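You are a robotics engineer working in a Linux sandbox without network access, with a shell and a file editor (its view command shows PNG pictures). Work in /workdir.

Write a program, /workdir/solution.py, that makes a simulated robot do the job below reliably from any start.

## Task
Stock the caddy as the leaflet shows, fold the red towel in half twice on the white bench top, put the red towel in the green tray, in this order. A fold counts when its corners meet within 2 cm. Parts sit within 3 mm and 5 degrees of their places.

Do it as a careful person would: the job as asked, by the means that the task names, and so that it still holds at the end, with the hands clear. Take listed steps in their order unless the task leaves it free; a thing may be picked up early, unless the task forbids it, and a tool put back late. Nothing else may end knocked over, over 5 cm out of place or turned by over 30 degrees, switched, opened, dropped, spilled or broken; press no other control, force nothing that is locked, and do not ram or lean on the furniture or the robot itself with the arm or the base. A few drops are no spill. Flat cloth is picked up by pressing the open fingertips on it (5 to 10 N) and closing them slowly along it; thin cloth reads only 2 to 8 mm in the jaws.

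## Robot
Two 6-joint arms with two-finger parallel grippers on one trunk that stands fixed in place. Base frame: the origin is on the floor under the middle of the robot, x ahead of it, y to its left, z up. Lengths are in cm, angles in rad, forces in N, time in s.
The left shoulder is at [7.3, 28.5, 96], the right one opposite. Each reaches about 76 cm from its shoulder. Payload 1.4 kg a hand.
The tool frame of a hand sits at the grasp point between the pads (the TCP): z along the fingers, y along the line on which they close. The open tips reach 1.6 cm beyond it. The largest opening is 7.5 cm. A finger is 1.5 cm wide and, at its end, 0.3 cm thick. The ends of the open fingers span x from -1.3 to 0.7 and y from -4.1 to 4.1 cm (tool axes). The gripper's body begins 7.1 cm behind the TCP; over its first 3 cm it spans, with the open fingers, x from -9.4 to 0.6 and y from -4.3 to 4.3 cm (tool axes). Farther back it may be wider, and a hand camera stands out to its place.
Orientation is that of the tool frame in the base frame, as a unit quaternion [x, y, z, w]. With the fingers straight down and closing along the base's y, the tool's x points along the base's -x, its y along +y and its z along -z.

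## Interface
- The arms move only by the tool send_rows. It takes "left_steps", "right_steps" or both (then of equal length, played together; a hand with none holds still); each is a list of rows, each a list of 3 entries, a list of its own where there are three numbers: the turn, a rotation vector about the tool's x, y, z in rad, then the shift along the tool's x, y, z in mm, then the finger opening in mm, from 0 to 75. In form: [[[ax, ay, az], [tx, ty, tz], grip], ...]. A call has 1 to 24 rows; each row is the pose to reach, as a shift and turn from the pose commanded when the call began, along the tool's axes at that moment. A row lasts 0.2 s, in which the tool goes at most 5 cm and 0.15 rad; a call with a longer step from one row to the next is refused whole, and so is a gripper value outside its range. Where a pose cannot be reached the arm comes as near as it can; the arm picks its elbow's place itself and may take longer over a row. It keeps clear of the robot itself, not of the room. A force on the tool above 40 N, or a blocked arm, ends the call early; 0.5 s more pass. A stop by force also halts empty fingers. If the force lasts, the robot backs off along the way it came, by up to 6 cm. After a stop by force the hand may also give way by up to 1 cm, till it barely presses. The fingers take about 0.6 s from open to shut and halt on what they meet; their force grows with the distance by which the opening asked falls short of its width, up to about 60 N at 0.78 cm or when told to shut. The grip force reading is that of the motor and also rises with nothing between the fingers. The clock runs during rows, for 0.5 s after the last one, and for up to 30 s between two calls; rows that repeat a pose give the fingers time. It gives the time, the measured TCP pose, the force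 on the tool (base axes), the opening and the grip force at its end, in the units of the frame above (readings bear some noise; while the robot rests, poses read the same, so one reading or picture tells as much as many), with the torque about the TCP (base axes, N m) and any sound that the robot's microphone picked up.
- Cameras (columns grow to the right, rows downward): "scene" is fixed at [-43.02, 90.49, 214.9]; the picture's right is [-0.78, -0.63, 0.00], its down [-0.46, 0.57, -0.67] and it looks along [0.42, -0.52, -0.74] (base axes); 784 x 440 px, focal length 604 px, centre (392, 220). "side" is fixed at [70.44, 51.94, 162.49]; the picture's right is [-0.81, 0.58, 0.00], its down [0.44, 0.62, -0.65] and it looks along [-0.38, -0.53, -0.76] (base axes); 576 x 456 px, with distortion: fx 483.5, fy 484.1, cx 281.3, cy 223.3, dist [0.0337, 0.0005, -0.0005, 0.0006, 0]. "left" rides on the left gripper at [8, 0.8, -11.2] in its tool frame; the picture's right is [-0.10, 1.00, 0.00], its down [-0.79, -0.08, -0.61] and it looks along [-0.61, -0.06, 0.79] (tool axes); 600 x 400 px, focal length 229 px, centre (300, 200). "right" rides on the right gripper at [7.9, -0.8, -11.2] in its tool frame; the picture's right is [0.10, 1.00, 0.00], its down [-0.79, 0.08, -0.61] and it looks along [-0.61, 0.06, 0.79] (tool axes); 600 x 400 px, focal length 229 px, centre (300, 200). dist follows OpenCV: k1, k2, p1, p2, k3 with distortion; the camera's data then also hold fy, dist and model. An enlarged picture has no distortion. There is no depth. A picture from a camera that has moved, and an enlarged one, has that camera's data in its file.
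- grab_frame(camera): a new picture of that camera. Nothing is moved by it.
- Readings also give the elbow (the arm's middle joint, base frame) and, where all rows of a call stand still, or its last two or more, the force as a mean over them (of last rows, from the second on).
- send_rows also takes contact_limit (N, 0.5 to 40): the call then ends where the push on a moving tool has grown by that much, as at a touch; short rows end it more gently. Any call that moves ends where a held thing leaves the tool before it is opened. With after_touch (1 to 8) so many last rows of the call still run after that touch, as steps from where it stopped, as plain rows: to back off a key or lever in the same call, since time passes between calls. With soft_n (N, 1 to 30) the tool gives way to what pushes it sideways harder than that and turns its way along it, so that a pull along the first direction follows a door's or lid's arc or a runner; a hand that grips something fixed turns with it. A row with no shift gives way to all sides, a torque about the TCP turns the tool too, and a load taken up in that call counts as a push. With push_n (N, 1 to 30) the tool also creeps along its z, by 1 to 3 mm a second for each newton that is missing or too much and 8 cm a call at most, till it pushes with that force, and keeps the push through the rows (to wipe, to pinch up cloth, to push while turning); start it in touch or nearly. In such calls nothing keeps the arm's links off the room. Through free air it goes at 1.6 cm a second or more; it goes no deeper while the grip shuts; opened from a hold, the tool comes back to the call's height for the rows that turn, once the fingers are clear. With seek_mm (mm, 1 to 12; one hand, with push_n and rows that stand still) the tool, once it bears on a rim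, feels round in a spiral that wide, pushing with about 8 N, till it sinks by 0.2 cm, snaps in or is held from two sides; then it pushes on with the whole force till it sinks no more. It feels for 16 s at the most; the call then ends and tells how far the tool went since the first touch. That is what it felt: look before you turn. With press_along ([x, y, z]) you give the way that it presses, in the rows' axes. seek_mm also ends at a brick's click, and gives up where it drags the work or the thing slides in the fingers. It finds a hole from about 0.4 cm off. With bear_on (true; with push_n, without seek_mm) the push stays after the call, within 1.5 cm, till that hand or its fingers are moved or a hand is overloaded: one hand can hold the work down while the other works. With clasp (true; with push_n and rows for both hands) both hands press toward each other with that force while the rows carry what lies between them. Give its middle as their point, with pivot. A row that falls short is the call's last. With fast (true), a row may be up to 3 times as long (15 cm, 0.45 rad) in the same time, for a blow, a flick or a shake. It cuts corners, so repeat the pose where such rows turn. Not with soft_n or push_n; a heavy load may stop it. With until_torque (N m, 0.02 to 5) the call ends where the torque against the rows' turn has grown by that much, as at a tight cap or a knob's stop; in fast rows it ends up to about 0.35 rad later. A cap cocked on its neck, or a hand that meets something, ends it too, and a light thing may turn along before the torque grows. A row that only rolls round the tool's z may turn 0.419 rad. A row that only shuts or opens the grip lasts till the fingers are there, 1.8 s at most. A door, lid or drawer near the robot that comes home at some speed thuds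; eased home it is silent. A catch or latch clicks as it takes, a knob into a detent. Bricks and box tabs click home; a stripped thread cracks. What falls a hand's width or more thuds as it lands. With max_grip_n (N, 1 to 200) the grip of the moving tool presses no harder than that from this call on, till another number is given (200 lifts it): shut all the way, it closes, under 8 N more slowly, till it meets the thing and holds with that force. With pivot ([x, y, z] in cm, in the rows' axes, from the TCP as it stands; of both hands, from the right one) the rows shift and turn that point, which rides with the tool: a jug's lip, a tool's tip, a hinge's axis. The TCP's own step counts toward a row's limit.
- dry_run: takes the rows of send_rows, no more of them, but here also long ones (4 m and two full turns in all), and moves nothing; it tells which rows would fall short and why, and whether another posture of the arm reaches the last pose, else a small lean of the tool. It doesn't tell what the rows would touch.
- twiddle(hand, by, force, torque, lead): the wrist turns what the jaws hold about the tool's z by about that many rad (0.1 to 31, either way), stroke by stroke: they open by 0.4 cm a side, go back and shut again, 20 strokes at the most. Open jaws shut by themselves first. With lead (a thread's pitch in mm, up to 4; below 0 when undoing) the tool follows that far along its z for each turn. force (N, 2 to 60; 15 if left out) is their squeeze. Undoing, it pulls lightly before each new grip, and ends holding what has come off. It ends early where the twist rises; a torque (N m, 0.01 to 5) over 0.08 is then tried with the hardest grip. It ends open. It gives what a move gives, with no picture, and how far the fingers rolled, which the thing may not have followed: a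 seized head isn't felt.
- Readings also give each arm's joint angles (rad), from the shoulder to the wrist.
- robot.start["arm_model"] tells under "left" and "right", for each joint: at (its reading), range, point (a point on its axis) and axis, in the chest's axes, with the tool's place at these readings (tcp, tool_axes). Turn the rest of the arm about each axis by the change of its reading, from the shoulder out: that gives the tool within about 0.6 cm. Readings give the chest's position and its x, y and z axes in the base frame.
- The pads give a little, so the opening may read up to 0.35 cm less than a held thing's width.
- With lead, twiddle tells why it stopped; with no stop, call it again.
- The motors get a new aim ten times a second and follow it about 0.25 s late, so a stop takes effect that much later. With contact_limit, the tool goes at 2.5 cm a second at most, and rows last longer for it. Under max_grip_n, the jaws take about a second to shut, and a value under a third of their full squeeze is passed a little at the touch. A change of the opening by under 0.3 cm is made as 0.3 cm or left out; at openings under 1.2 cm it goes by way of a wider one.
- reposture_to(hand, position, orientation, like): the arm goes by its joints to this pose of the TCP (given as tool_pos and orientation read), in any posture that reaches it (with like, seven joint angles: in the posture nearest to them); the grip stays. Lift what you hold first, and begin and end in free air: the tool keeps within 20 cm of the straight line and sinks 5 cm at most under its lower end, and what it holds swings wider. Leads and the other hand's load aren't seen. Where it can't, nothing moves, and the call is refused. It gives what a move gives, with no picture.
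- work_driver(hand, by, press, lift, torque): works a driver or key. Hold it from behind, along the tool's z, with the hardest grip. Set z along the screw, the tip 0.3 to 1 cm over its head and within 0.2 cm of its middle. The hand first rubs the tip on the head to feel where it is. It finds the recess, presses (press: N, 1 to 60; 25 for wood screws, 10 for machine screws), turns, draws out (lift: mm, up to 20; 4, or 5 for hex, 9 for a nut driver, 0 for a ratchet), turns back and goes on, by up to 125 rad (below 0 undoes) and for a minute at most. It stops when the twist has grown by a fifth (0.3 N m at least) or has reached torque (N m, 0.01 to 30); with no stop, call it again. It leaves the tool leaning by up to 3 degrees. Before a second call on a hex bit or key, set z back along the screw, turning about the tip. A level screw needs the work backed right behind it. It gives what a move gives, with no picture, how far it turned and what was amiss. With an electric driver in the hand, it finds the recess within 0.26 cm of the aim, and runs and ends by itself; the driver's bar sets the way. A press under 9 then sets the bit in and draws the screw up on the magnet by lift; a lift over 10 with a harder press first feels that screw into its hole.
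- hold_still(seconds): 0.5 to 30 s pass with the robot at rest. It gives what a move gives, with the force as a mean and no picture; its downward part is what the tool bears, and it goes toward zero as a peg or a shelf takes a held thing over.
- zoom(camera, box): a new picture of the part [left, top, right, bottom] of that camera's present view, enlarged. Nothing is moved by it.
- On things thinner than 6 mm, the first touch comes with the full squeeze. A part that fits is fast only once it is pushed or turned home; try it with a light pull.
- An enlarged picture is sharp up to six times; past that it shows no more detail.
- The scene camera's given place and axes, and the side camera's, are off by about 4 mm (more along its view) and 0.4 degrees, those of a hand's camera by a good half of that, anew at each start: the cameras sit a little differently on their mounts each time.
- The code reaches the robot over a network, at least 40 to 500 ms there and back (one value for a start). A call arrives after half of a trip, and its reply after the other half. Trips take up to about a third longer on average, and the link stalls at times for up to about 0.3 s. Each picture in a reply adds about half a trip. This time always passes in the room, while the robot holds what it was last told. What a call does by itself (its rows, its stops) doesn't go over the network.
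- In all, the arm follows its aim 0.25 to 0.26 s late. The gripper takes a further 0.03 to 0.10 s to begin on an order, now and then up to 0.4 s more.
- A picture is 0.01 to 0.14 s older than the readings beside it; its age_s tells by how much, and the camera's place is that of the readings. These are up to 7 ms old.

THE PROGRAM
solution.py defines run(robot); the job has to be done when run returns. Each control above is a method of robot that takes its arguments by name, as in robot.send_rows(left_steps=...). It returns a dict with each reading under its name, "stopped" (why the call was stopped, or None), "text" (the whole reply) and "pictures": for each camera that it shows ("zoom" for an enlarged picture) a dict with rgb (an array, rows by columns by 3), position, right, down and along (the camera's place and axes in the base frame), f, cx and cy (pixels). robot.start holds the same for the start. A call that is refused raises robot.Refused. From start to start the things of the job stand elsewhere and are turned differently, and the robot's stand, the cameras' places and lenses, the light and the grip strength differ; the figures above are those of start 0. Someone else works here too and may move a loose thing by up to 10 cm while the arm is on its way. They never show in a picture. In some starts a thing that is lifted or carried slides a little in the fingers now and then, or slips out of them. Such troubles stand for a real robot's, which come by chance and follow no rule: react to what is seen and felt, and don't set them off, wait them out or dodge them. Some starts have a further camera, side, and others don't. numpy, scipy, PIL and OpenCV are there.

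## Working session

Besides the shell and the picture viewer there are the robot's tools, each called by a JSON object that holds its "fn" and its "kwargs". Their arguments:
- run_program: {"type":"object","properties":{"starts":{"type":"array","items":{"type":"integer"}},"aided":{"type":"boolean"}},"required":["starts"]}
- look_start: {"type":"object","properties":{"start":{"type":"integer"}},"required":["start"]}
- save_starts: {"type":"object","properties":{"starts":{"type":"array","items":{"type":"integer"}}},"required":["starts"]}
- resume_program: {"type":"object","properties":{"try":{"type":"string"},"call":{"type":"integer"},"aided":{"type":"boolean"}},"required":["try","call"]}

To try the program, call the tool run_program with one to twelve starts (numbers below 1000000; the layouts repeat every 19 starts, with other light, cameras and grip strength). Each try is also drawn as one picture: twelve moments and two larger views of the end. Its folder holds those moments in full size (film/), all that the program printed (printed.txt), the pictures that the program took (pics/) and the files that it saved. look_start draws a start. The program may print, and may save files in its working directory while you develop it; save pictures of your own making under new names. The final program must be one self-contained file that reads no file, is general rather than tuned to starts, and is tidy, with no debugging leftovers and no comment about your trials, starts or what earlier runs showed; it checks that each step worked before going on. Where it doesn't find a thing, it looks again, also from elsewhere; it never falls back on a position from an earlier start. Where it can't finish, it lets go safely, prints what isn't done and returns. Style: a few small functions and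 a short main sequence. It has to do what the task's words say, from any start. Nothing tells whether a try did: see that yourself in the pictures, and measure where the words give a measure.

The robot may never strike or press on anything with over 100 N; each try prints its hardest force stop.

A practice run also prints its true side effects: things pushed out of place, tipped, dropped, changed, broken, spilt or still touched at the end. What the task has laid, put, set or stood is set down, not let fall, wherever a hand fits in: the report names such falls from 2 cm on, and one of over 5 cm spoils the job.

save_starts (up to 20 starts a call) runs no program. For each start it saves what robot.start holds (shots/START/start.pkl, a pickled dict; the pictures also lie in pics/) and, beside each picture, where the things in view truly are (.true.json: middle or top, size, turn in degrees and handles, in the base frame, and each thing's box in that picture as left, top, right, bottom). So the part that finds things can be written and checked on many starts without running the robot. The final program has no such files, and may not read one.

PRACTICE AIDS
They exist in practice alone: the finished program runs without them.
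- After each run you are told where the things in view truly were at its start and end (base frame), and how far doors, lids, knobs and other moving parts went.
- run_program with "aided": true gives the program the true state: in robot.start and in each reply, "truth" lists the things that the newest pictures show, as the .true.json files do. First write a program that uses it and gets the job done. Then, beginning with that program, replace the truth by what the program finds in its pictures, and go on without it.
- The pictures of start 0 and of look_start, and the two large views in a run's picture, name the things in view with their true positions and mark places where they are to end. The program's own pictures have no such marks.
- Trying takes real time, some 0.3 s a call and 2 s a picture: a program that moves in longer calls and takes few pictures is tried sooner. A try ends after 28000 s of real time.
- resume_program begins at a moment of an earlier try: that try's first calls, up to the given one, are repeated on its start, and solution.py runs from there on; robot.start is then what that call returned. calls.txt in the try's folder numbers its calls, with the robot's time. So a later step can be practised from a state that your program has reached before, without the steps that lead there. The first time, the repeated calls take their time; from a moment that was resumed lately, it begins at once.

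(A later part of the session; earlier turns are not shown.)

```bash
cd /workdir && cat dev/build.sh dev/lib.py dev/xlog.py dev/tab.py dev/e3.py dev/vw.py dev/mock.py
```

```text
#!/bin/bash
# build.sh [extra dev files...]
cd /workdir; cat src/[a-y]_*.py "$@" > solution.py; python3 -m py_compile solution.py && wc -l solution.py
import glob
from util import load,truth,sheet,pic,pickle,Image,json
for _f in sorted(glob.glob('/workdir/src/[a-y]_*.py')): exec(compile(open(_f).read(),_f,'exec'))
np.set_printoptions(precision=2,suppress=True,linewidth=170)
def camT(c): return pose(c['position'],Rotation.from_matrix(np.stack([c['right'],c['down'],c['along']],1)).as_matrix())
def bench_of(s): return np.array([t for t in truth(s) if t['name']=='white bench top'][0]['top'])
def draw(view,outline,T,k=1,im=None,col=(0,255,0)):
    if im is None: im=cv2.resize(view.rgb.astype(np.uint8),None,fx=k,fy=k,interpolation=cv2.INTER_CUBIC)
    for c,P,N in outline(apply(inv(T),view.T[:3,3])):
        for p in view.project(apply(T,P[:,0])): cv2.circle(im,tuple(np.clip(np.rint((p*k-.5)*8),-1e6,1e6).astype(int)),6,col if c else (255,255,255),-1,cv2.LINE_AA,3)
    return im
ORDER=['horn','lotion','spray','teal','grey','pink','green','blue','yellow']
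def true_items(s):
    """true start places by colour name (union over the cameras' lists)"""
    best=max((truth(s,c) for c in ('scene','side','right','left')),key=lambda T:sum(t['name'].split()[-1] in('horn','bottle','can','block','stick') for t in T))
    T=[t for t in best if t['name'].split()[-1] in('horn','bottle','can','block','stick')]
    assert len(T)==9,s
    return {n:standing(t['centre'],t['yaw']+90) for n,t in zip(ORDER,T)}
def rd(r,h): return pose(r[h+'_tool_pos'],Rotation.from_quat(r[h+'_orientation']).as_matrix())
class FakeRobot:
    def __init__(s,start): s.start=start


# ---- development only
import pickle, time, os, traceback
np.set_printoptions(precision=2, suppress=True, linewidth=200)
_Rig = Rig
class Rig(_Rig):
    def __init__(s, robot):
        _Rig.__init__(s, robot); s.n = 0; s.tag = ''; s.t0 = time.time(); s.truth = robot.start.get('truth', []); s.extra = {}
    def view(s, camera, picture):
        v = _Rig.view(s, camera, picture)
        p = dict(picture); p['rgb'] = None
        with open('views.pkl', 'ab') as f:
            pickle.dump(dict(n=s.n, tag=s.tag, cam=camera, pic=p, png=cv2.imencode('.png', picture['rgb'])[1], T=v.T, white=v.white, errors=s.errors.copy(), doubt=s.doubt.copy(), mounts=s.mounts,
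                             now={k: x for k, x in s.now.items() if k not in ('pictures', 'arm_model')}, truth=s.now.get('truth'), extra=dict(s.extra), at={h: s.at(h) for h in SIDE}), f)
        s.n += 1
        return v
    def send(s, paths, openings=None, **o):
        r = _Rig.send(s, paths, openings, **o)
        if r: s.say('STOP', r)
        return r
    def say(s, *a):
        print(f"[{s.now['t']:.0f} {time.time()-s.t0:.0f} p{s.n}]", *a, flush=True)

TAB={0: {'key': [18.6, -63.1, 27.3, -1.2], 'B': [56.6, -3.0], 'items': {'horn': [(30.0), (-32.8), -91], 'lotion': [(25.6), (-50.3), -70], 'spray': [(26.9), (-41.4), 83], 'teal': [(27.7), (-61.5), 25], 'grey': [(34.0), (-41.8), -172], 'pink': [(46.4), (-61.5), 135], 'green': [(42.3), (-55.6), -11], 'blue': [(32.7), (-23.3), 120], 'yellow': [(28.1), (-11.9), 60]}}, 1: {'key': [27.3, -28.6, 27.4, 3.6], 'B': [56.6, 12.0], 'items': {'horn': [(31.9), (-45.5), 51], 'lotion': [(21.0), (-13.1), 132], 'spray': [(34.0), (-18.1), 9], 'teal': [(27.1), (-26.3), -124], 'grey': [(41.7), (-40.7), -91], 'pink': [(33.5), (-11.1), -7], 'green': [(28.3), (-39.0), -82], 'blue': [(27.7), (-13.0), 26], 'yellow': [(35.7), (-31.1), -2]}}, 2: {'key': [22.9, -49.6, 26.9, 5.2], 'B': [71.6, 12.0], 'items': {'horn': [(48.0), (-41.0), 88], 'lotion': [(49.1), (-34.8), -12], 'spray': [(47.1), (-13.6), 175], 'teal': [(39.2), (-48.1), 17], 'grey': [(39.2), (-31.9), 84], 'pink': [(62.1), (-49.0), -8], 'green': [(55.6), (-39.8), 12], 'blue': [(45.9), (-5.2), -127], 'yellow': [(49.4), (-23.3), 102]}}, 3: {'key': [18.4, -53.0, 27.2, -1.2], 'B': [61.6, 2.0], 'items': {'horn': [(55.0), (-50.5), 172], 'lotion': [(29.5), (-40.5), 24], 'spray': [(45.0), (-17.4), -109], 'teal': [(36.3), (-56.0), 77], 'grey': [(47.0), (-56.2), 116], 'pink': [(32.8), (-22.7), 156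], 'green': [(37.0), (-50.9), -92], 'blue': [(39.1), (-26.4), 19], 'yellow': [(38.3), (-15.5), -67]}}, 4: {'key': [30.6, -32.9, 27.3, -2.3], 'B': [61.6, 2.0], 'items': {'horn': [(37.5), (-29.0), 48], 'lotion': [(36.4), (-40.8), 5], 'spray': [(29.6), (-12.5), -106], 'teal': [(28.7), (-48.3), 0], 'grey': [(37.2), (-52.1), 45], 'pink': [(29.3), (-36.3), 68], 'green': [(34.3), (-62.0), -73], 'blue': [(34.5), (-21.0), -96], 'yellow': [(30.7), (-29.6), 125]}}, 5: {'key': [31.2, -24.2, 26.6, 5.8], 'B': [61.6, 7.0], 'items': {'horn': [(38.7), (-37.9), -74], 'lotion': [(38.5), (-25.9), 95], 'spray': [(44.7), (-14.1), 159], 'teal': [(30.8), (-43.3), 126], 'grey': [(35.2), (-52.4), -131], 'pink': [(49.6), (-49.6), -18], 'green': [(33.3), (-15.6), 16], 'blue': [(27.7), (-24.2), 117], 'yellow': [(32.7), (-25.5), 169]}}, 6: {'key': [31.9, -27.9, 27.1, 4.3], 'B': [56.6, 7.0], 'items': {'horn': [(52.7), (-9.4), -138], 'lotion': [(33.6), (-32.4), -38], 'spray': [(33.2), (-19.5), -14], 'teal': [(36.1), (-45.8), -72], 'grey': [(24.0), (-39.0), -68], 'pink': [(24.5), (-21.3), 156], 'green': [(50.5), (-49.9), 159], 'blue': [(27.6), (-53.3), 44], 'yellow': [(37.5), (-13.0), -108]}}, 7: {'key': [31.6, -23.7, 26.8, 5.2], 'B': [56.6, 7.0], 'items': {'horn': [(27.5), (-32.1), 8], 'lotion': [(25.0), (-56.0), -102], 'spray': [(32.9), (-12.7), 144], 'teal': [(43.5), (-47.1), -90], 'grey': [(29.0), (-45.0), 0], 'pink': [(38.2), (-56.7), 26], 'green': [(42.7), (-10.5), 98], 'blue': [(32.9), (-36.7), 84], 'yellow': [(34.0), (-31.5), 18]}}, 8: {'key': [32.8, -42.1, 27.2, -1.1], 'B': [61.6, 2.0], 'items': {'horn': [(29.0), (-46.8), -79], 'lotion': [(36.5), (-45.5), 136], 'spray': [(38.5), (-36.2), -6], 'teal': [(36.0), (-61.1), -173], 'grey': [(56.2), (-54.5), -70], 'pink': [(38.1), (-23.6), -40], 'green':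 [(29.3), (-53.4), 101], 'blue': [(30.0), (-27.1), -144], 'yellow': [(31.9), (-14.2), -4]}}, 9: {'key': [18.9, -52.4, 27.3, 0.5], 'B': [66.6, 7.0], 'items': {'horn': [(38.7), (-54.1), 17], 'lotion': [(44.3), (-31.6), 8], 'spray': [(50.0), (-12.8), -105], 'teal': [(41.9), (-38.0), -102], 'grey': [(31.9), (-51.6), -177], 'pink': [(36.2), (-12.0), 4], 'green': [(34.7), (-39.4), -173], 'blue': [(35.2), (-21.0), -15], 'yellow': [(44.3), (-44.9), 107]}}, 10: {'key': [31.1, -24.3, 27.4, 0.4], 'B': [61.6, 2.0], 'items': {'horn': [(28.8), (-60.0), 118], 'lotion': [(52.1), (-59.4), 71], 'spray': [(50.1), (-20.1), 112], 'teal': [(38.3), (-58.1), -145], 'grey': [(40.2), (-19.9), -88], 'pink': [(39.7), (-37.2), -13], 'green': [(30.4), (-12.8), 93], 'blue': [(37.6), (-25.9), -116], 'yellow': [(29.7), (-37.1), -48]}}, 11: {'key': [29.1, -26.6, 27.2, -1.7], 'B': [61.6, 2.0], 'items': {'horn': [(51.3), (-61.4), -146], 'lotion': [(44.9), (-54.1), -5], 'spray': [(38.9), (-37.5), 25], 'teal': [(30.8), (-56.2), 113], 'grey': [(31.0), (-40.0), 177], 'pink': [(31.1), (-29.6), 145], 'green': [(37.1), (-17.5), -15], 'blue': [(35.8), (-45.1), 71], 'yellow': [(33.7), (-10.9), 102]}}, 12: {'key': [31.2, -24.1, 27.2, 2.9], 'B': [66.6, 7.0], 'items': {'horn': [(42.2), (-22.7), -50], 'lotion': [(35.0), (-12.1), 73], 'spray': [(42.6), (-30.6), -67], 'teal': [(45.6), (-51.7), 90], 'grey': [(40.3), (-58.3), 72], 'pink': [(35.9), (-35.8), 61], 'green': [(35.3), (-28.2), 158], 'blue': [(50.8), (-46.2), -93], 'yellow': [(37.1), (-48.0), -41]}}, 13: {'key': [33.3, -30.7, 27.2, 2.8], 'B': [56.6, 7.0], 'items': {'horn': [(28.4), (-21.9), 170], 'lotion': [(40.6), (-50.0), -158], 'spray': [(23.3), (-49.1), -165], 'teal': [(32.1), (-54.2), -48], 'grey': [(33.5), (-30.5), -22], 'pink': [(34.5), (-19.9), -81], 'green':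 [(34.4), (-43.9), -80], 'blue': [(49.9), (-11.2), -121], 'yellow': [(33.0), (-13.4), -16]}}, 14: {'key': [25.7, -59.0, 27.3, 1.6], 'B': [66.6, 7.0], 'items': {'horn': [(43.3), (-12.6), -76], 'lotion': [(63.1), (-47.1), -62], 'spray': [(32.6), (-24.3), -74], 'teal': [(37.0), (-44.2), -137], 'grey': [(43.4), (-34.7), 33], 'pink': [(39.0), (-52.4), -111], 'green': [(43.8), (-57.8), -73], 'blue': [(36.6), (-15.2), -129], 'yellow': [(38.9), (-26.7), 27]}}, 15: {'key': [27.7, -36.6, 27.2, -1.4], 'B': [66.6, -3.0], 'items': {'horn': [(57.0), (-63.2), 73], 'lotion': [(35.2), (-32.7), 76], 'spray': [(35.6), (-14.5), -118], 'teal': [(36.3), (-60.8), 124], 'grey': [(36.0), (-50.8), -126], 'pink': [(39.8), (-26.4), 168], 'green': [(45.7), (-47.6), -2], 'blue': [(54.3), (-21.0), 175], 'yellow': [(38.8), (-39.4), -130]}}, 16: {'key': [20.7, -51.6, 27.1, 1.4], 'B': [56.6, 7.0], 'items': {'horn': [(51.3), (-45.5), 90], 'lotion': [(32.7), (-38.0), -81], 'spray': [(26.2), (-16.4), -179], 'teal': [(27.7), (-54.2), -154], 'grey': [(43.6), (-16.1), -86], 'pink': [(27.1), (-33.9), -90], 'green': [(35.8), (-52.7), -21], 'blue': [(41.2), (-47.2), -76], 'yellow': [(33.7), (-16.4), 103]}}, 17: {'key': [35.0, -35.4, 27.4, 0.7], 'B': [61.6, 2.0], 'items': {'horn': [(35.2), (-17.7), -84], 'lotion': [(38.5), (-33.1), 144], 'spray': [(29.7), (-41.1), 156], 'teal': [(31.2), (-61.4), 34], 'grey': [(38.1), (-50.7), -80], 'pink': [(31.3), (-31.1), 103], 'green': [(38.9), (-59.4), 39], 'blue': [(41.7), (-17.2), 22], 'yellow': [(29.2), (-18.4), -101]}}, 18: {'key': [27.8, -33.7, 27.4, -0.7], 'B': [51.6, 7.0], 'items': {'horn': [(35.5), (-13.9), 126], 'lotion': [(28.3), (-29.0), 47], 'spray': [(19.9), (-27.5), -169], 'teal': [(21.9), (-47.6), 77], 'grey': [(39.0), (-49.3), -44], 'pink': [(25.2), (-20.4), -154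], 'green': [(23.0), (-56.3), 30], 'blue': [(28.0), (-41.5), 125], 'yellow': [(21.7), (-15.3), 113]}}}
def layout(robot):
    k=np.array(robot.start['right_tool_pos'][:2]+robot.start['left_tool_pos'][:2])
    return min(TAB,key=lambda s:norm(k-TAB[s]['key']))

KIND={'horn':'signal horn','lotion':'sun lotion bottle','spray':'sting spray can','teal':'lesson wax block','grey':'lesson wax block'}
def true_of(rig,name,near):
    c=[t for t in rig.now.get('truth',[]) if t['name']==KIND.get(name,'face zinc stick')]
    if not c: return None
    t=min(c,key=lambda t:norm(apply(rig.off,t['centre'])[:2]-near[:2]))
    return apply(rig.off,t['centre'])-UP*height(name)/2,t['yaw']+90,t['tilt']
def settle(rig,T,tries=4):
    aim=T
    for k in range(tries):
        rig.move({'right':[within_reach('right',shifted(aim,[0,.7,1.2])),aim]},6)
        miss=T@inv(rig.at('right'));d=twist(inv(rig.at('right'))@T);foot=rig.foot
        e=apply(miss,foot)-foot
        rig.say('  settle',e,np.degrees(d[:3]))
        if norm(e[:2])<.05: break
        aim=shifted(aim,e)
    return aim
def friction(rig,T):
    rig.move({'right':[T]});A=rig.asked['right'];out=[]
    for ax in range(3):
        for k in [1,2,3,4,5,6,5,4,3,2,1,0,-1,-2,-3,-4,-5,-6,-4,-2,0]:
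            G=shifted(A,np.eye(3)[ax]*k*.12);rig.send({'right':[G]})
            out.append((ax,k,G,rig.read('right'),rig.now['right_joint angles']))
    for ax in range(3):
        for k in [8,0,-8,0]:
            G=shifted(A,np.eye(3)[ax]*k*.25);rig.send({'right':[G]});out.append((ax+3,k,G,rig.read('right'),rig.now['right_joint angles']))
            rig.send({'right':[G]*3});out.append((ax+6,k,G,rig.read('right'),rig.now['right_joint angles']))
    pickle.dump(out,open('fric.pkl','wb'))
def x_survey(rig):
    C=rig.caddy()[:3,3];rig.tag='survey'
    for d,turn in (((-14,18),0),((-12,-3),-65),((-17,0),0),((-12,-18),25)):
        t=C+[*d,0];travel(rig,{'right':viewpoint('right',t,turn,8,100)});rig.look('right')
def x_stock(rig,s):
    things={n:rig.off@standing(v[:2],v[2]) for n,v in TAB[s]['items'].items()}
    if s in(0,9): friction(rig,within_reach('right',tool(rig.caddy()[:3,3]+[0,0,17],0,25)))
    for name in POCKETS:
        rig.extra=dict(name=name,things=dict(things),off=rig.off)
        try: T=plan_grasp(rig,name,things)
        except Failed as e: print(e);continue
        rig.opening['right']=thickness(name)+1.8
        travel(rig,{'right':within_reach('right',raised(T,TRAVEL-3))})
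        rig.tag='high';rig.look('right')
        t=true_of(rig,name,things[name][:3,3])
        if t and norm(t[0][:2]-things[name][:2,3])>.5:
            rig.say('MOVED',name,t);things[name]=standing(t[0],t[1]);T=plan_grasp(rig,name,things);travel(rig,{'right':within_reach('right',raised(T,TRAVEL-3))})
        rig.move({'right':[within_reach('right',shifted(T,UP*(height(name)-GRIP_HEIGHT[name]+3)))]})
        rig.tag='low';rig.look('right',bounds(name,things[name],2))
        rig.move({'right':[T]},8);hold=inv(things[name])@rig.at('right')
        rig.grip(['right'],[0],max_grip_n=25);hold[0 if name not in STACKS else 3,3]*=1 if name in STACKS else 0
        rig.say(name,'gripped',rig.width('right'),rig.now['right_gripper_force'],true_of(rig,name,things[name][:3,3]),things[name][:3,3])
        item=inv(hold)
        if name in STACKS: item[1,3]=0
        rig.extra['item']=item;rig.tag='grip';rig.look('right',bounds(name,rig.at('right')@item,1))
        others={k:v for k,v in things.items() if k!=name}
        tilt=np.degrees(np.arcsin(-T[2,0]));h0=tool((0,0,GRIP_HEIGHT[name]),90,tilt)
        _,P=best_pose(rig,name,shifted(pocket(rig,name),-UP*1.8),h0,thickness(name)+.8,others,3.5)
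        foot=pocket(rig,name)[:3,3]+UP*.7;rig.foot=foot
        H=shifted(P,foot-(P@item)[:3,3])
        if rig.move({'right':[within_reach('right',shifted(T,UP*3)),within_reach('right',raised(T,TRAVEL))]}) or travel(rig,{'right':within_reach('right',raised(H,TRAVEL))}): rig.say('lost',name,true_of(rig,name,foot));rig.tag='lost';rig.look('right');return
        rig.move({'right':[within_reach('right',shifted(H,UP*2.5))]})
        aim=settle(rig,H)
        rig.tag='hover';rig.look('right',np.r_[bounds(name,rig.at('right')@item,1),apply(pocket(rig,name),[(-5,-5,0),(5,5,0),(5,-5,0),(-5,5,0)])])
        t=true_of(rig,name,foot);rig.say('  hover true miss',t and (t[0]-foot,t[1:]),'F',rig.now['right_ft_force'])
        st=rig.move({'right':[shifted(aim,-UP*2.6)]},3,contact_limit=8)
        z=(rig.at('right')@item)[:3,3]-foot+UP*.7;t=true_of(rig,name,foot);rig.say('  down',z,t and t[0]-foot+UP*.7,'F',rig.now['right_ft_force'])
        if z[2]>-.8:
            rig.tag='stuck';rig.look('right',bounds(name,rig.at('right')@item,2))
            way=(rig.at('right')[:3,:3].T@-UP).tolist()
            rig.grip(['right'],[0]*3,push_n=8,seek_mm=5,press_along=way)
            z=(rig.at('right')@item)[:3,3]-foot+UP*.7;t=true_of(rig,name,foot);rig.say('  seek',z,t and (t[0]-foot+UP*.7,t[2]),rig.now['text'][:300].replace('\n',' '))
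        rig.grip(['right'],[thickness(name)+1.0]*2)
        rig.move({'right':[within_reach('right',shifted(rig.at('right'),UP*3))]},8)
        rig.move({'right':[within_reach('right',raised(rig.at('right'),TRAVEL-3))]})
        things[name]=shifted(pocket(rig,name),-UP*2.5)
        rig.tag='placed';rig.look('right',bounds(name,things[name],6))
        t=true_of(rig,name,foot);rig.say('  placed',t and (t[0]-foot+UP*.7,t[1:]))

def fingertips(hand,xy,yaw,tilt,lift):
    T=tool((0,0,0),yaw,tilt);tip=np.array([*xy[:2],BENCH+lift+.6*abs(np.sin(np.radians(tilt)))])
    return within_reach(hand,shifted(T,tip-apply(T,(0,0,1.6))),70,tip)
def corners(rig):
    t=[t for t in rig.now['truth'] if t['name']=='red towel']
    if t: rig.tw=t[0]
    return apply(rig.off,rig.tw['own_corners'])
def report(rig,tag,cams=('scene','side')):
    C=corners(rig);rig.tag=tag
    for c in cams:
        if c in rig.lenses: rig.look(c,None if c in SIDE else grid([C[:,0].min()-5,C[:,0].max()+5],[C[:,1].min()-5,C[:,1].max()+5],[74,max(80,C[:,2].max())]).reshape(-1,3))
    rig.say(tag,'w',rig.width('left'),rig.width('right'),corners(rig).round(1).tolist(),rig.tw['lies_open'],rig.tw['top_z'])
def pinch(rig,G,opening):
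    for h in G: rig.opening[h]=opening
    travel(rig,{h:fingertips(h,*G[h],14) for h in G})
    rig.move({h:[fingertips(h,*G[h],3),fingertips(h,*G[h],.5)] for h in G},12)
    for h in G:
        z0=apply(rig.at(h),(0,0,1.6))[2]
        rig.grip([h],[opening]*6,push_n=6);z1=apply(rig.at(h),[(0,-opening/2,1.6),(0,opening/2,1.6)])[:,2]
        rig.grip([h],list(np.linspace(opening,0,9)[1:])+[0]*2,push_n=6,max_grip_n=200)
        rig.say('  pinch',h,round(z0,2),z1,apply(rig.at(h),(0,0,1.6))-[*G[h][0][:2],74],rig.width(h))
def let_go(rig,hands,opening=3.0):
    rig.grip(hands,[opening/2,opening,opening]);rig.move({h:[within_reach(h,shifted(rig.at(h),UP*4)),within_reach(h,raised(rig.at(h),TRAVEL))] for h in hands},12)
def overview(rig,tag):
    C=corners(rig);m=C.mean(0)
    for h in SIDE: rig.opening[h]=7.5
    travel(rig,{'left':viewpoint('left',m,0,8,101),'right':parked('right')});report(rig,tag,('left','scene','side'))
def x_towel(rig,s,var):
    B=apply(rig.off,[*TAB[s]['B'],74]);x0=max(B[0]-31,25);yc=B[1]+4
    overview(rig,'start');C=corners(rig);m=np.array(apply(rig.off,rig.tw['centre']))
    G={h:(C[k][:2]+1.8*unit((m-C[k])[:2]),-30*SIDE[h],18) for h,k in(('left',0),('right',3))}
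    pinch(rig,G,4.0)
    def both(x,z,w,**k): return {h:fingertips(h,(x,yc+SIDE[h]*w/2),-90*SIDE[h],20,z) for h in SIDE}
    def run_(L,speed=11): return rig.move({h:[l[h] for l in L] for h in SIDE},speed)
    run_([{h:fingertips(h,*G[h],6) for h in G},both(x0+6,20,23),both(x0+2,32,26),both(x0,31,26)]);report(rig,'hang1',('scene','side','left'))
    run_([both(x0+2,27,26),both(x0+14,14,26),both(x0+25,4,26),both(x0+29,1.5,26)]);report(rig,'laid1',('scene',))
    let_go(rig,SIDE);overview(rig,'flat1')
    C=corners(rig);near=C[np.argsort(C[:,0])[:2]];near=near[np.argsort(-near[:,1])];far=C[np.argsort(C[:,0])[2:]];far=far[np.argsort(-far[:,1])]
    G={}
    for k,h in enumerate(SIDE):
        u=unit((near[1-k]-near[k])[:2]);v=unit((far[k]-near[k])[:2])
        if var[0]=='edge': G[h]=(near[k][:2]+1.5*u+.7*v,heading(u),20);op=3.0;w=27
        if var[0]=='diag': G[h]=(near[k][:2]+1.3*u+1.3*v,heading(u+v),15);op=4.5;w=27.2
        if var[0]=='top': G[h]=(near[k][:2]+1.5*u+1.8*v,heading(u),20);op=2.5;w=27
    pinch(rig,G,op)
    run_([{h:fingertips(h,*G[h],4) for h in G}]);report(rig,'lift2',('left','right','scene'))
    run_([both(x0+10,18,w),both(x0+3,32,w),both(x0-1,31,w)]);report(rig,'hang2',('scene','side','left'))
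    run_([both(x0+1,27,w),both(x0+16,12.5,w)]);report(rig,'half',('scene','side','left','right'))
    C=corners(rig);low=C[np.argsort(C[:,2])[:2]];low=low[np.argsort(-low[:,1])];u=unit((low[0]-low[1])[:2]);v=np.array([u[1],-u[0]])
    ins={'edge':.7,'diag':1.3,'top':1.8}[var[0]]
    def over(d,z): return {h:fingertips(h,low.mean(0)[:2]+SIDE[h]*w/2*u+v*d,-90*SIDE[h],20,z) for h in SIDE}
    run_([over(9,10.5),over(4,6),over(ins,2),over(ins,.8)],8);report(rig,'fold1 held',('scene','left','right'))
    let_go(rig,SIDE);overview(rig,'fold1')
    C=corners(rig);L=C[np.argsort(-C[:,1])[:2]].mean(0)[:2];R=C[np.argsort(C[:,1])[:2]].mean(0)[:2];u=unit(L-R);v=np.array([u[1],-u[0]])
    if var[1]=='e5': p,yaw,op,ins=L+7*v-1.2*u,heading(v),5.0,1.2
    if var[1]=='e7': p,yaw,op,ins=L+7*v-2.0*u,heading(v),7.0,2.0
    if var[1]=='top': p,yaw,op,ins=L+7*v-1.5*u,heading(-u),5.0,1.5
    pinch(rig,{'left':(p,yaw,10)},op);q=p-u*(norm(L-R)-2*ins);mid=(p+q)/2;r=norm(p-q)/2
    rig.move({'left':[fingertips('left',p-u*.5,yaw,10,3)]},8);report(rig,'lift3',('left','scene'))
    rig.move({'left':[fingertips('left',mid+u*r*np.cos(a),yaw,10,.8+.85*r*np.sin(a)) for a in np.radians([30,55,90,125,150,170,180])]},9);report(rig,'fold2 held',('left','scene'))
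    let_go(rig,['left'],4.0);overview(rig,'fold2')
    C=corners(rig);K=C.mean(0)[:2];d=unit(u+v)
    if var[2]=='corner': p,yaw,op=K+2.2*d,heading(d),6.5
    if var[2]=='edge': p,yaw,op=K+7*v+1.8*u,heading(v),7.0
    pinch(rig,{'left':(p,yaw,5)},op);tr=B[:2]+[-17,36]
    rig.move({'left':[fingertips('left',p+d*1,yaw,5,4),fingertips('left',p+(d*9 if var[2]=='corner' else u*7),yaw,10,20)]},10);report(rig,'lift4',('left','scene','side'))
    if var[2]=='corner': W=[((6,5),25),((7,5.5),19),((1,1),10),((-4,-4),3),((-6,-5),1.6)]
    else: W=[((0,6),22),((0,7),14),((0,1),8),((0,-4),3),((0,-6),1.6)]
    rig.move({'left':[fingertips('left',tr+o,yaw if var[2]=='edge' else 35,10,z) for o,z in W]},10);report(rig,'tray held',('scene',))
    let_go(rig,['left'],4.0);overview(rig,'end');print('tray',tr)
VAR={13:('edge','e5','corner'),14:('diag','e7','edge'),4:('top','top','corner'),2:('edge','e7','edge'),18:('diag','e5','corner')}
def run(robot):
    rig=Rig(robot);s=layout(robot)
    try:
        rig.tag='find';find_caddy(rig);rig.tag='cal';calibrate(rig)
        rig.off=rig.caddy()@inv(standing(np.add(TAB[s]['B'],[-8.5,-37.5]),0,77))
        rig.say('layout',s,'off',rig.errors[PART['caddy']]-[*np.add(TAB[s]['B'],[-8.5,-37.5]),0],*[np.r_[np.degrees(rig.errors[PART[h]][:6]),rig.errors[PART[h]][9:12]] for h in SIDE])
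        x_survey(rig)
        if s in VAR:
            travel(rig,{'right':parked('right')});x_towel(rig,s,VAR[s])
        else: x_stock(rig,s)
    except Exception: traceback.print_exc()
    print(' '*1500)
from lib import *
import sys
def views(run):
    out=[]
    with open(glob.glob(f'/workdir/runs/{run}')[0]+'/views.pkl','rb') as f:
        while True:
            try: out.append(pickle.load(f))
            except EOFError: return out
def img(e): return cv2.imdecode(e['png'],1)
def mkview(e):
    v=View(e['cam'],dict(e['pic'],rgb=img(e)),e['T'],e['white'])
    if e['cam'] in SIDE: v.hide_hand(inv(e['mounts'][e['cam']]),e['now'][e['cam']+'_width'])
    return v
def tile(i,label,H=300):
    h,w=i.shape[:2]
    if w>1.5*h: i=i[:,(w-int(1.5*h))//2:][:,:int(1.5*h)]
    i=cv2.resize(i,(int(i.shape[1]*H/h),H),interpolation=cv2.INTER_AREA).copy();cv2.putText(i,label,(5,16),0,.5,(255,255,0),1);return i
if __name__=='__main__':
    ims=[]
    for run in sys.argv[1].split(','):
        for e in views(run):
            n,tag,cam=e['n'],e['tag'],e['cam'];name=e['extra'].get('name')
            if eval(sys.argv[2]): ims.append(tile(img(e),f"{run.split('t')[-1]}:{n} {cam} {tag}",int(sys.argv[4]) if len(sys.argv)>4 else 260))
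    sheet(ims,int(sys.argv[3]) if len(sys.argv)>3 else 4,'/workdir/v/a.png');print(len(ims))
import sys,os,pickle,json,numpy as np
from scipy.spatial.transform import Rotation
from util import load,truth
G={};exec(compile(open('/workdir/solution.py').read(),'solution.py','exec'),G)
pose,inv,SIDE=G['pose'],np.linalg.inv,G['SIDE']
class Mock:
    class Refused(Exception): pass
    def __init__(s,k):
        s.start=load(k);s.start['truth']=truth(k,'side')+truth(k);s.r={a:b for a,b in s.start.items() if a!='pictures'};s.t=0
        s.T={h:pose(s.r[h+'_tool_pos'],Rotation.from_quat(s.r[h+'_orientation']).as_matrix()) for h in SIDE}
        s.m={h:inv(s.T[h])@G['camera_pose'](s.start['pictures'][h]) for h in SIDE}
    def send_rows(s,**k):
        for h in SIDE:
            if h+'_steps' in k:
                R=k[h+'_steps'];assert 1<=len(R)<=24;p=s.T[h];A=p
                for rv,t,g in R:
                    T=A@pose(np.array(t)/10,rv);d=G['twist'](inv(p)@T);p=T
                    assert np.linalg.norm(d[:3])<=.15 and np.linalg.norm(d[3:])<=5 and 0<=g<=75,(d,g)
                    q=G['joints'](h,T)
                    if not((q>G['JOINT_LOW']-[0,.08,.2,.05,.1,.08]).all() and (q<G['JOINT_HIGH']+[0,.05,.2,.05,.1,.08]).all()): print('  !!limit',h,T[:3,3].round(1),q.round(2))
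                s.T[h]=T;s.r[h+'_tool_pos']=T[:3,3].tolist();s.r[h+'_orientation']=Rotation.from_matrix(T[:3,:3]).as_quat().tolist();s.r[h+'_width']=g/10;n=len(R)
        s.t+=.5+.2*n;s.r.update(t=s.t,stopped=None,text='');return dict(s.r)
    def pic(s,c):
        p=dict(s.start['pictures'][c])
        if c in SIDE: T=s.T[c]@s.m[c];p.update(position=T[:3,3],right=T[:3,0],down=T[:3,1],along=T[:3,2])
        return p
    def grab_frame(s,camera): return dict(pictures={camera:s.pic(camera)})
    def zoom(s,camera,box):
        h,w=s.start['pictures'][camera]['rgb'].shape[:2];assert 0<=box[0]<box[2]<=w and 0<=box[1]<box[3]<=h,box
        return dict(pictures={'zoom':s.pic(camera)})
os.makedirs('/tmp/mock',exist_ok=True);os.chdir('/tmp/mock')
for k in eval(sys.argv[1]):
    print('=====',k);G['run'](Mock(k));os.system('rm -f views.pkl')
```

View /workdir/start0/pics/000_scene.png

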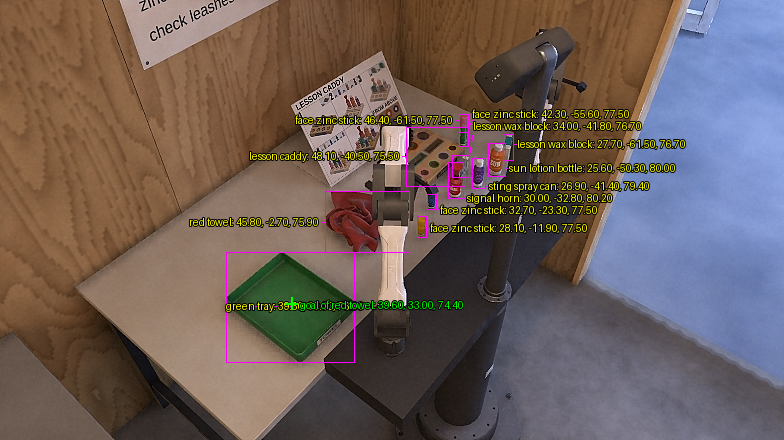

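```bash
cd /workdir && ls runs runs/005_start13 && cat runs/005_start13/printed.txt | cut -c1-260 && cat dev/util.py && nproc && free -g
```

```text
runs:
002_start4
003_start0
003_start18
003_start7
004_start13
004_start14
005_start0
005_start12
005_start13
005_start14
005_start18
005_start2
005_start3
005_start4
005_start7
005_start9

runs/005_start13:
calls.txt
film
film.png
pics
printed.txt
solution.py
views.pkl
[29 51 p11] layout 13 off [-1.09 -0.   -0.14] [ 0.12  0.56  0.21  3.17  1.91 -1.07  0.12 -0.34  0.13] [ 0.39 -0.15  0.52  2.05 -1.49 -0.18  0.06  0.14 -0.05]
[46 79 p18] start w 7.5 7.5 [[34.5, 17.6, 74.3], [47.5, 12.0, 74.4], [55.2, 0.2, 77.5], [27.7, -2.1, 74.3]] 0.37 79.5
[58 109 p18]   pinch left 74.99 [74.31 74.33] [ 0.82 -0.86  0.24] 0.46
[68 156 p18]   pinch right 74.96 [74.57 74.59] [1.09 0.58 0.53] 0.26
[73 180 p21] hang1 w 0.43 0.19 [[25.6, 26.0, 103.2], [28.9, 25.2, 83.2], [30.1, -4.3, 75.5], [25.2, -4.4, 103.1]] 0.21 106.7
[79 201 p22] laid1 w 0.43 0.19 [[55.1, 25.8, 74.6], [42.8, 22.8, 74.3], [31.5, -5.1, 74.3], [53.0, -4.2, 74.8]] 0.64 78.1
[97 244 p25] flat1 w 7.5 7.46 [[55.5, 26.7, 75.0], [42.8, 22.8, 74.3], [31.4, -5.1, 74.3], [54.8, -3.8, 75.6]] 0.66 78.0
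[112 280 p25]   pinch left 74.42 [74.39 74.36] [-0.02  0.18  0.37] 0.5
[122 320 p25]   pinch right 74.73 [74.71 74.75] [-0.21  0.52  0.72] 0.25
[124 340 p28] lift2 w 0.31 0.24 [[54.7, 27.6, 74.9], [43.0, 22.4, 74.6], [31.8, -5.9, 74.3], [54.2, -4.0, 75.7]] 0.62 77.9
[126 345 p28] STOP stopped in row 4 (right hand): the held thing left the tool; the commanded pose is now the measured one
[126 350 p31] hang2 w 0.31 0.0 [[51.0, 29.6, 76.1], [43.0, 23.5, 75.5], [31.8, -5.8, 74.3], [54.4, -3.9, 75.5]] 0.59 82.1
[132 375 p35] half w 0.31 0.0 [[37.6, 31.4, 74.3], [40.1, 27.8, 75.0], [22.5, 13.3, 74.3], [42.7, 15.8, 75.4]] 0.27 87.4
[138 403 p38] fold1 held w 0.31 0.0 [[36.8, 32.0, 74.4], [39.6, 29.2, 74.5], [22.1, 14.0, 74.3], [42.7, 15.7, 75.4]] 0.31 80.4
[148 425 p41] fold1 w 7.46 7.48 [[37.3, 32.1, 74.5], [39.9, 29.1, 74.8], [22.1, 14.0, 74.3], [42.7, 15.7, 75.4]] 0.31 81.2
[163 470 p41]   pinch left 75.23 [74.68 74.7 ] [0.96 0.49 0.47] 0.74
[164 479 p43] lift3 w 0.7 7.48 [[37.0, 31.7, 74.5], [39.0, 28.5, 74.8], [22.2, 13.9, 74.3], [42.5, 15.8, 75.4]] 0.3 81.5
[168 499 p45] fold2 held w 0.66 7.48 [[40.7, 20.3, 79.1], [37.9, 18.5, 78.1], [20.0, 14.6, 74.3], [39.6, 10.8, 74.6]] 0.24 82.1
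[174 528 p48] fold2 w 7.45 7.48 [[41.3, 22.9, 74.3], [38.9, 20.6, 76.1], [19.3, 14.8, 74.3], [38.6, 10.7, 74.8]] 0.27 82.9
[183 561 p48] STOP stopped in row 4 (left hand): the held thing left the tool; the commanded pose is now the measured one
[183 561 p48]   pinch left 75.13 [75.35 75.04] [ 0.75 -1.96  1.89] 3.32
[186 589 p51] lift4 w 1.99 7.48 [[47.0, 27.3, 91.9], [46.8, 23.6, 94.7], [38.5, 25.7, 80.3], [42.2, 21.8, 79.8]] 0.12 99.2
[194 634 p52] tray held w 1.96 7.48 [[35.8, 46.2, 77.9], [37.5, 42.1, 78.8], [28.2, 52.1, 74.7], [40.4, 42.9, 75.0]] 0.17 82.8
[200 670 p55] end w 7.5 7.48 [[34.9, 53.5, 79.1], [34.6, 53.6, 75.6], [30.2, 49.9, 74.7], [39.5, 41.5, 74.7]] 0.24 80.4
tray [38.6  42.98]
                                                                                                                                                                                                                                                                    
import pickle, json, numpy as np, cv2
from PIL import Image
def load(s): return pickle.load(open(f'/workdir/shots/{s}/start.pkl','rb'))
def truth(s,c='scene'): return json.load(open(f'/workdir/shots/{s}/pics/000_{c}.true.json'))['things']
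def sheet(ims, cols, path, w=None):
    H=max(i.shape[0] for i in ims); W=max(i.shape[1] for i in ims)
    rows=(len(ims)+cols-1)//cols
    o=np.zeros((rows*H,cols*W,3),np.uint8)
    for k,i in enumerate(ims):
        if i.ndim==2: i=np.dstack([i]*3)
        r,c=divmod(k,cols); o[r*H:r*H+i.shape[0],c*W:c*W+i.shape[1]]=i
    if w: o=cv2.resize(o,(w,int(o.shape[0]*w/o.shape[1])),interpolation=cv2.INTER_AREA)
    Image.fromarray(o).save(path)
def proj(c,P):
    d=np.asarray(P,float)-c['position'];z=d@c['along']
    x=d@c['right']/z;y=d@c['down']/z
    if 'dist' in c:
        k1,k2,p1,p2,k3=c['dist'];r=x*x+y*y;g=1+k1*r+k2*r*r+k3*r**3
        x,y=x*g+2*p1*x*y+p2*(r+2*x*x),y*g+p1*(r+2*y*y)+2*p2*x*y
    return np.stack([c['cx']+c['f']*x,c['cy']+c.get('fy',c['f'])*y],-1)
def rect(c,x0,x1,y0,y1,z,res):
    X,Y=np.meshgrid(np.arange(x1,x0,-res),np.arange(y1,y0,-res),indexing='ij')
    uv=proj(c,np.stack([X,Y,X*0+z],-1)).astype(np.float32)-.5
    return cv2.remap(c['rgb'],uv[...,0],uv[...,1],cv2.INTER_CUBIC)
def pic(path):
    c={k:(np.array(v) if isinstance(v,list) else v) for k,v in json.load(open(path+'.json')).items()}
    c['rgb']=np.array(Image.open(path+'.png').convert('RGB'));return c
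2
               total        used        free      shared  buff/cache   available
Mem:               3           0           3           0           0           3
Swap:              0           0           0
```

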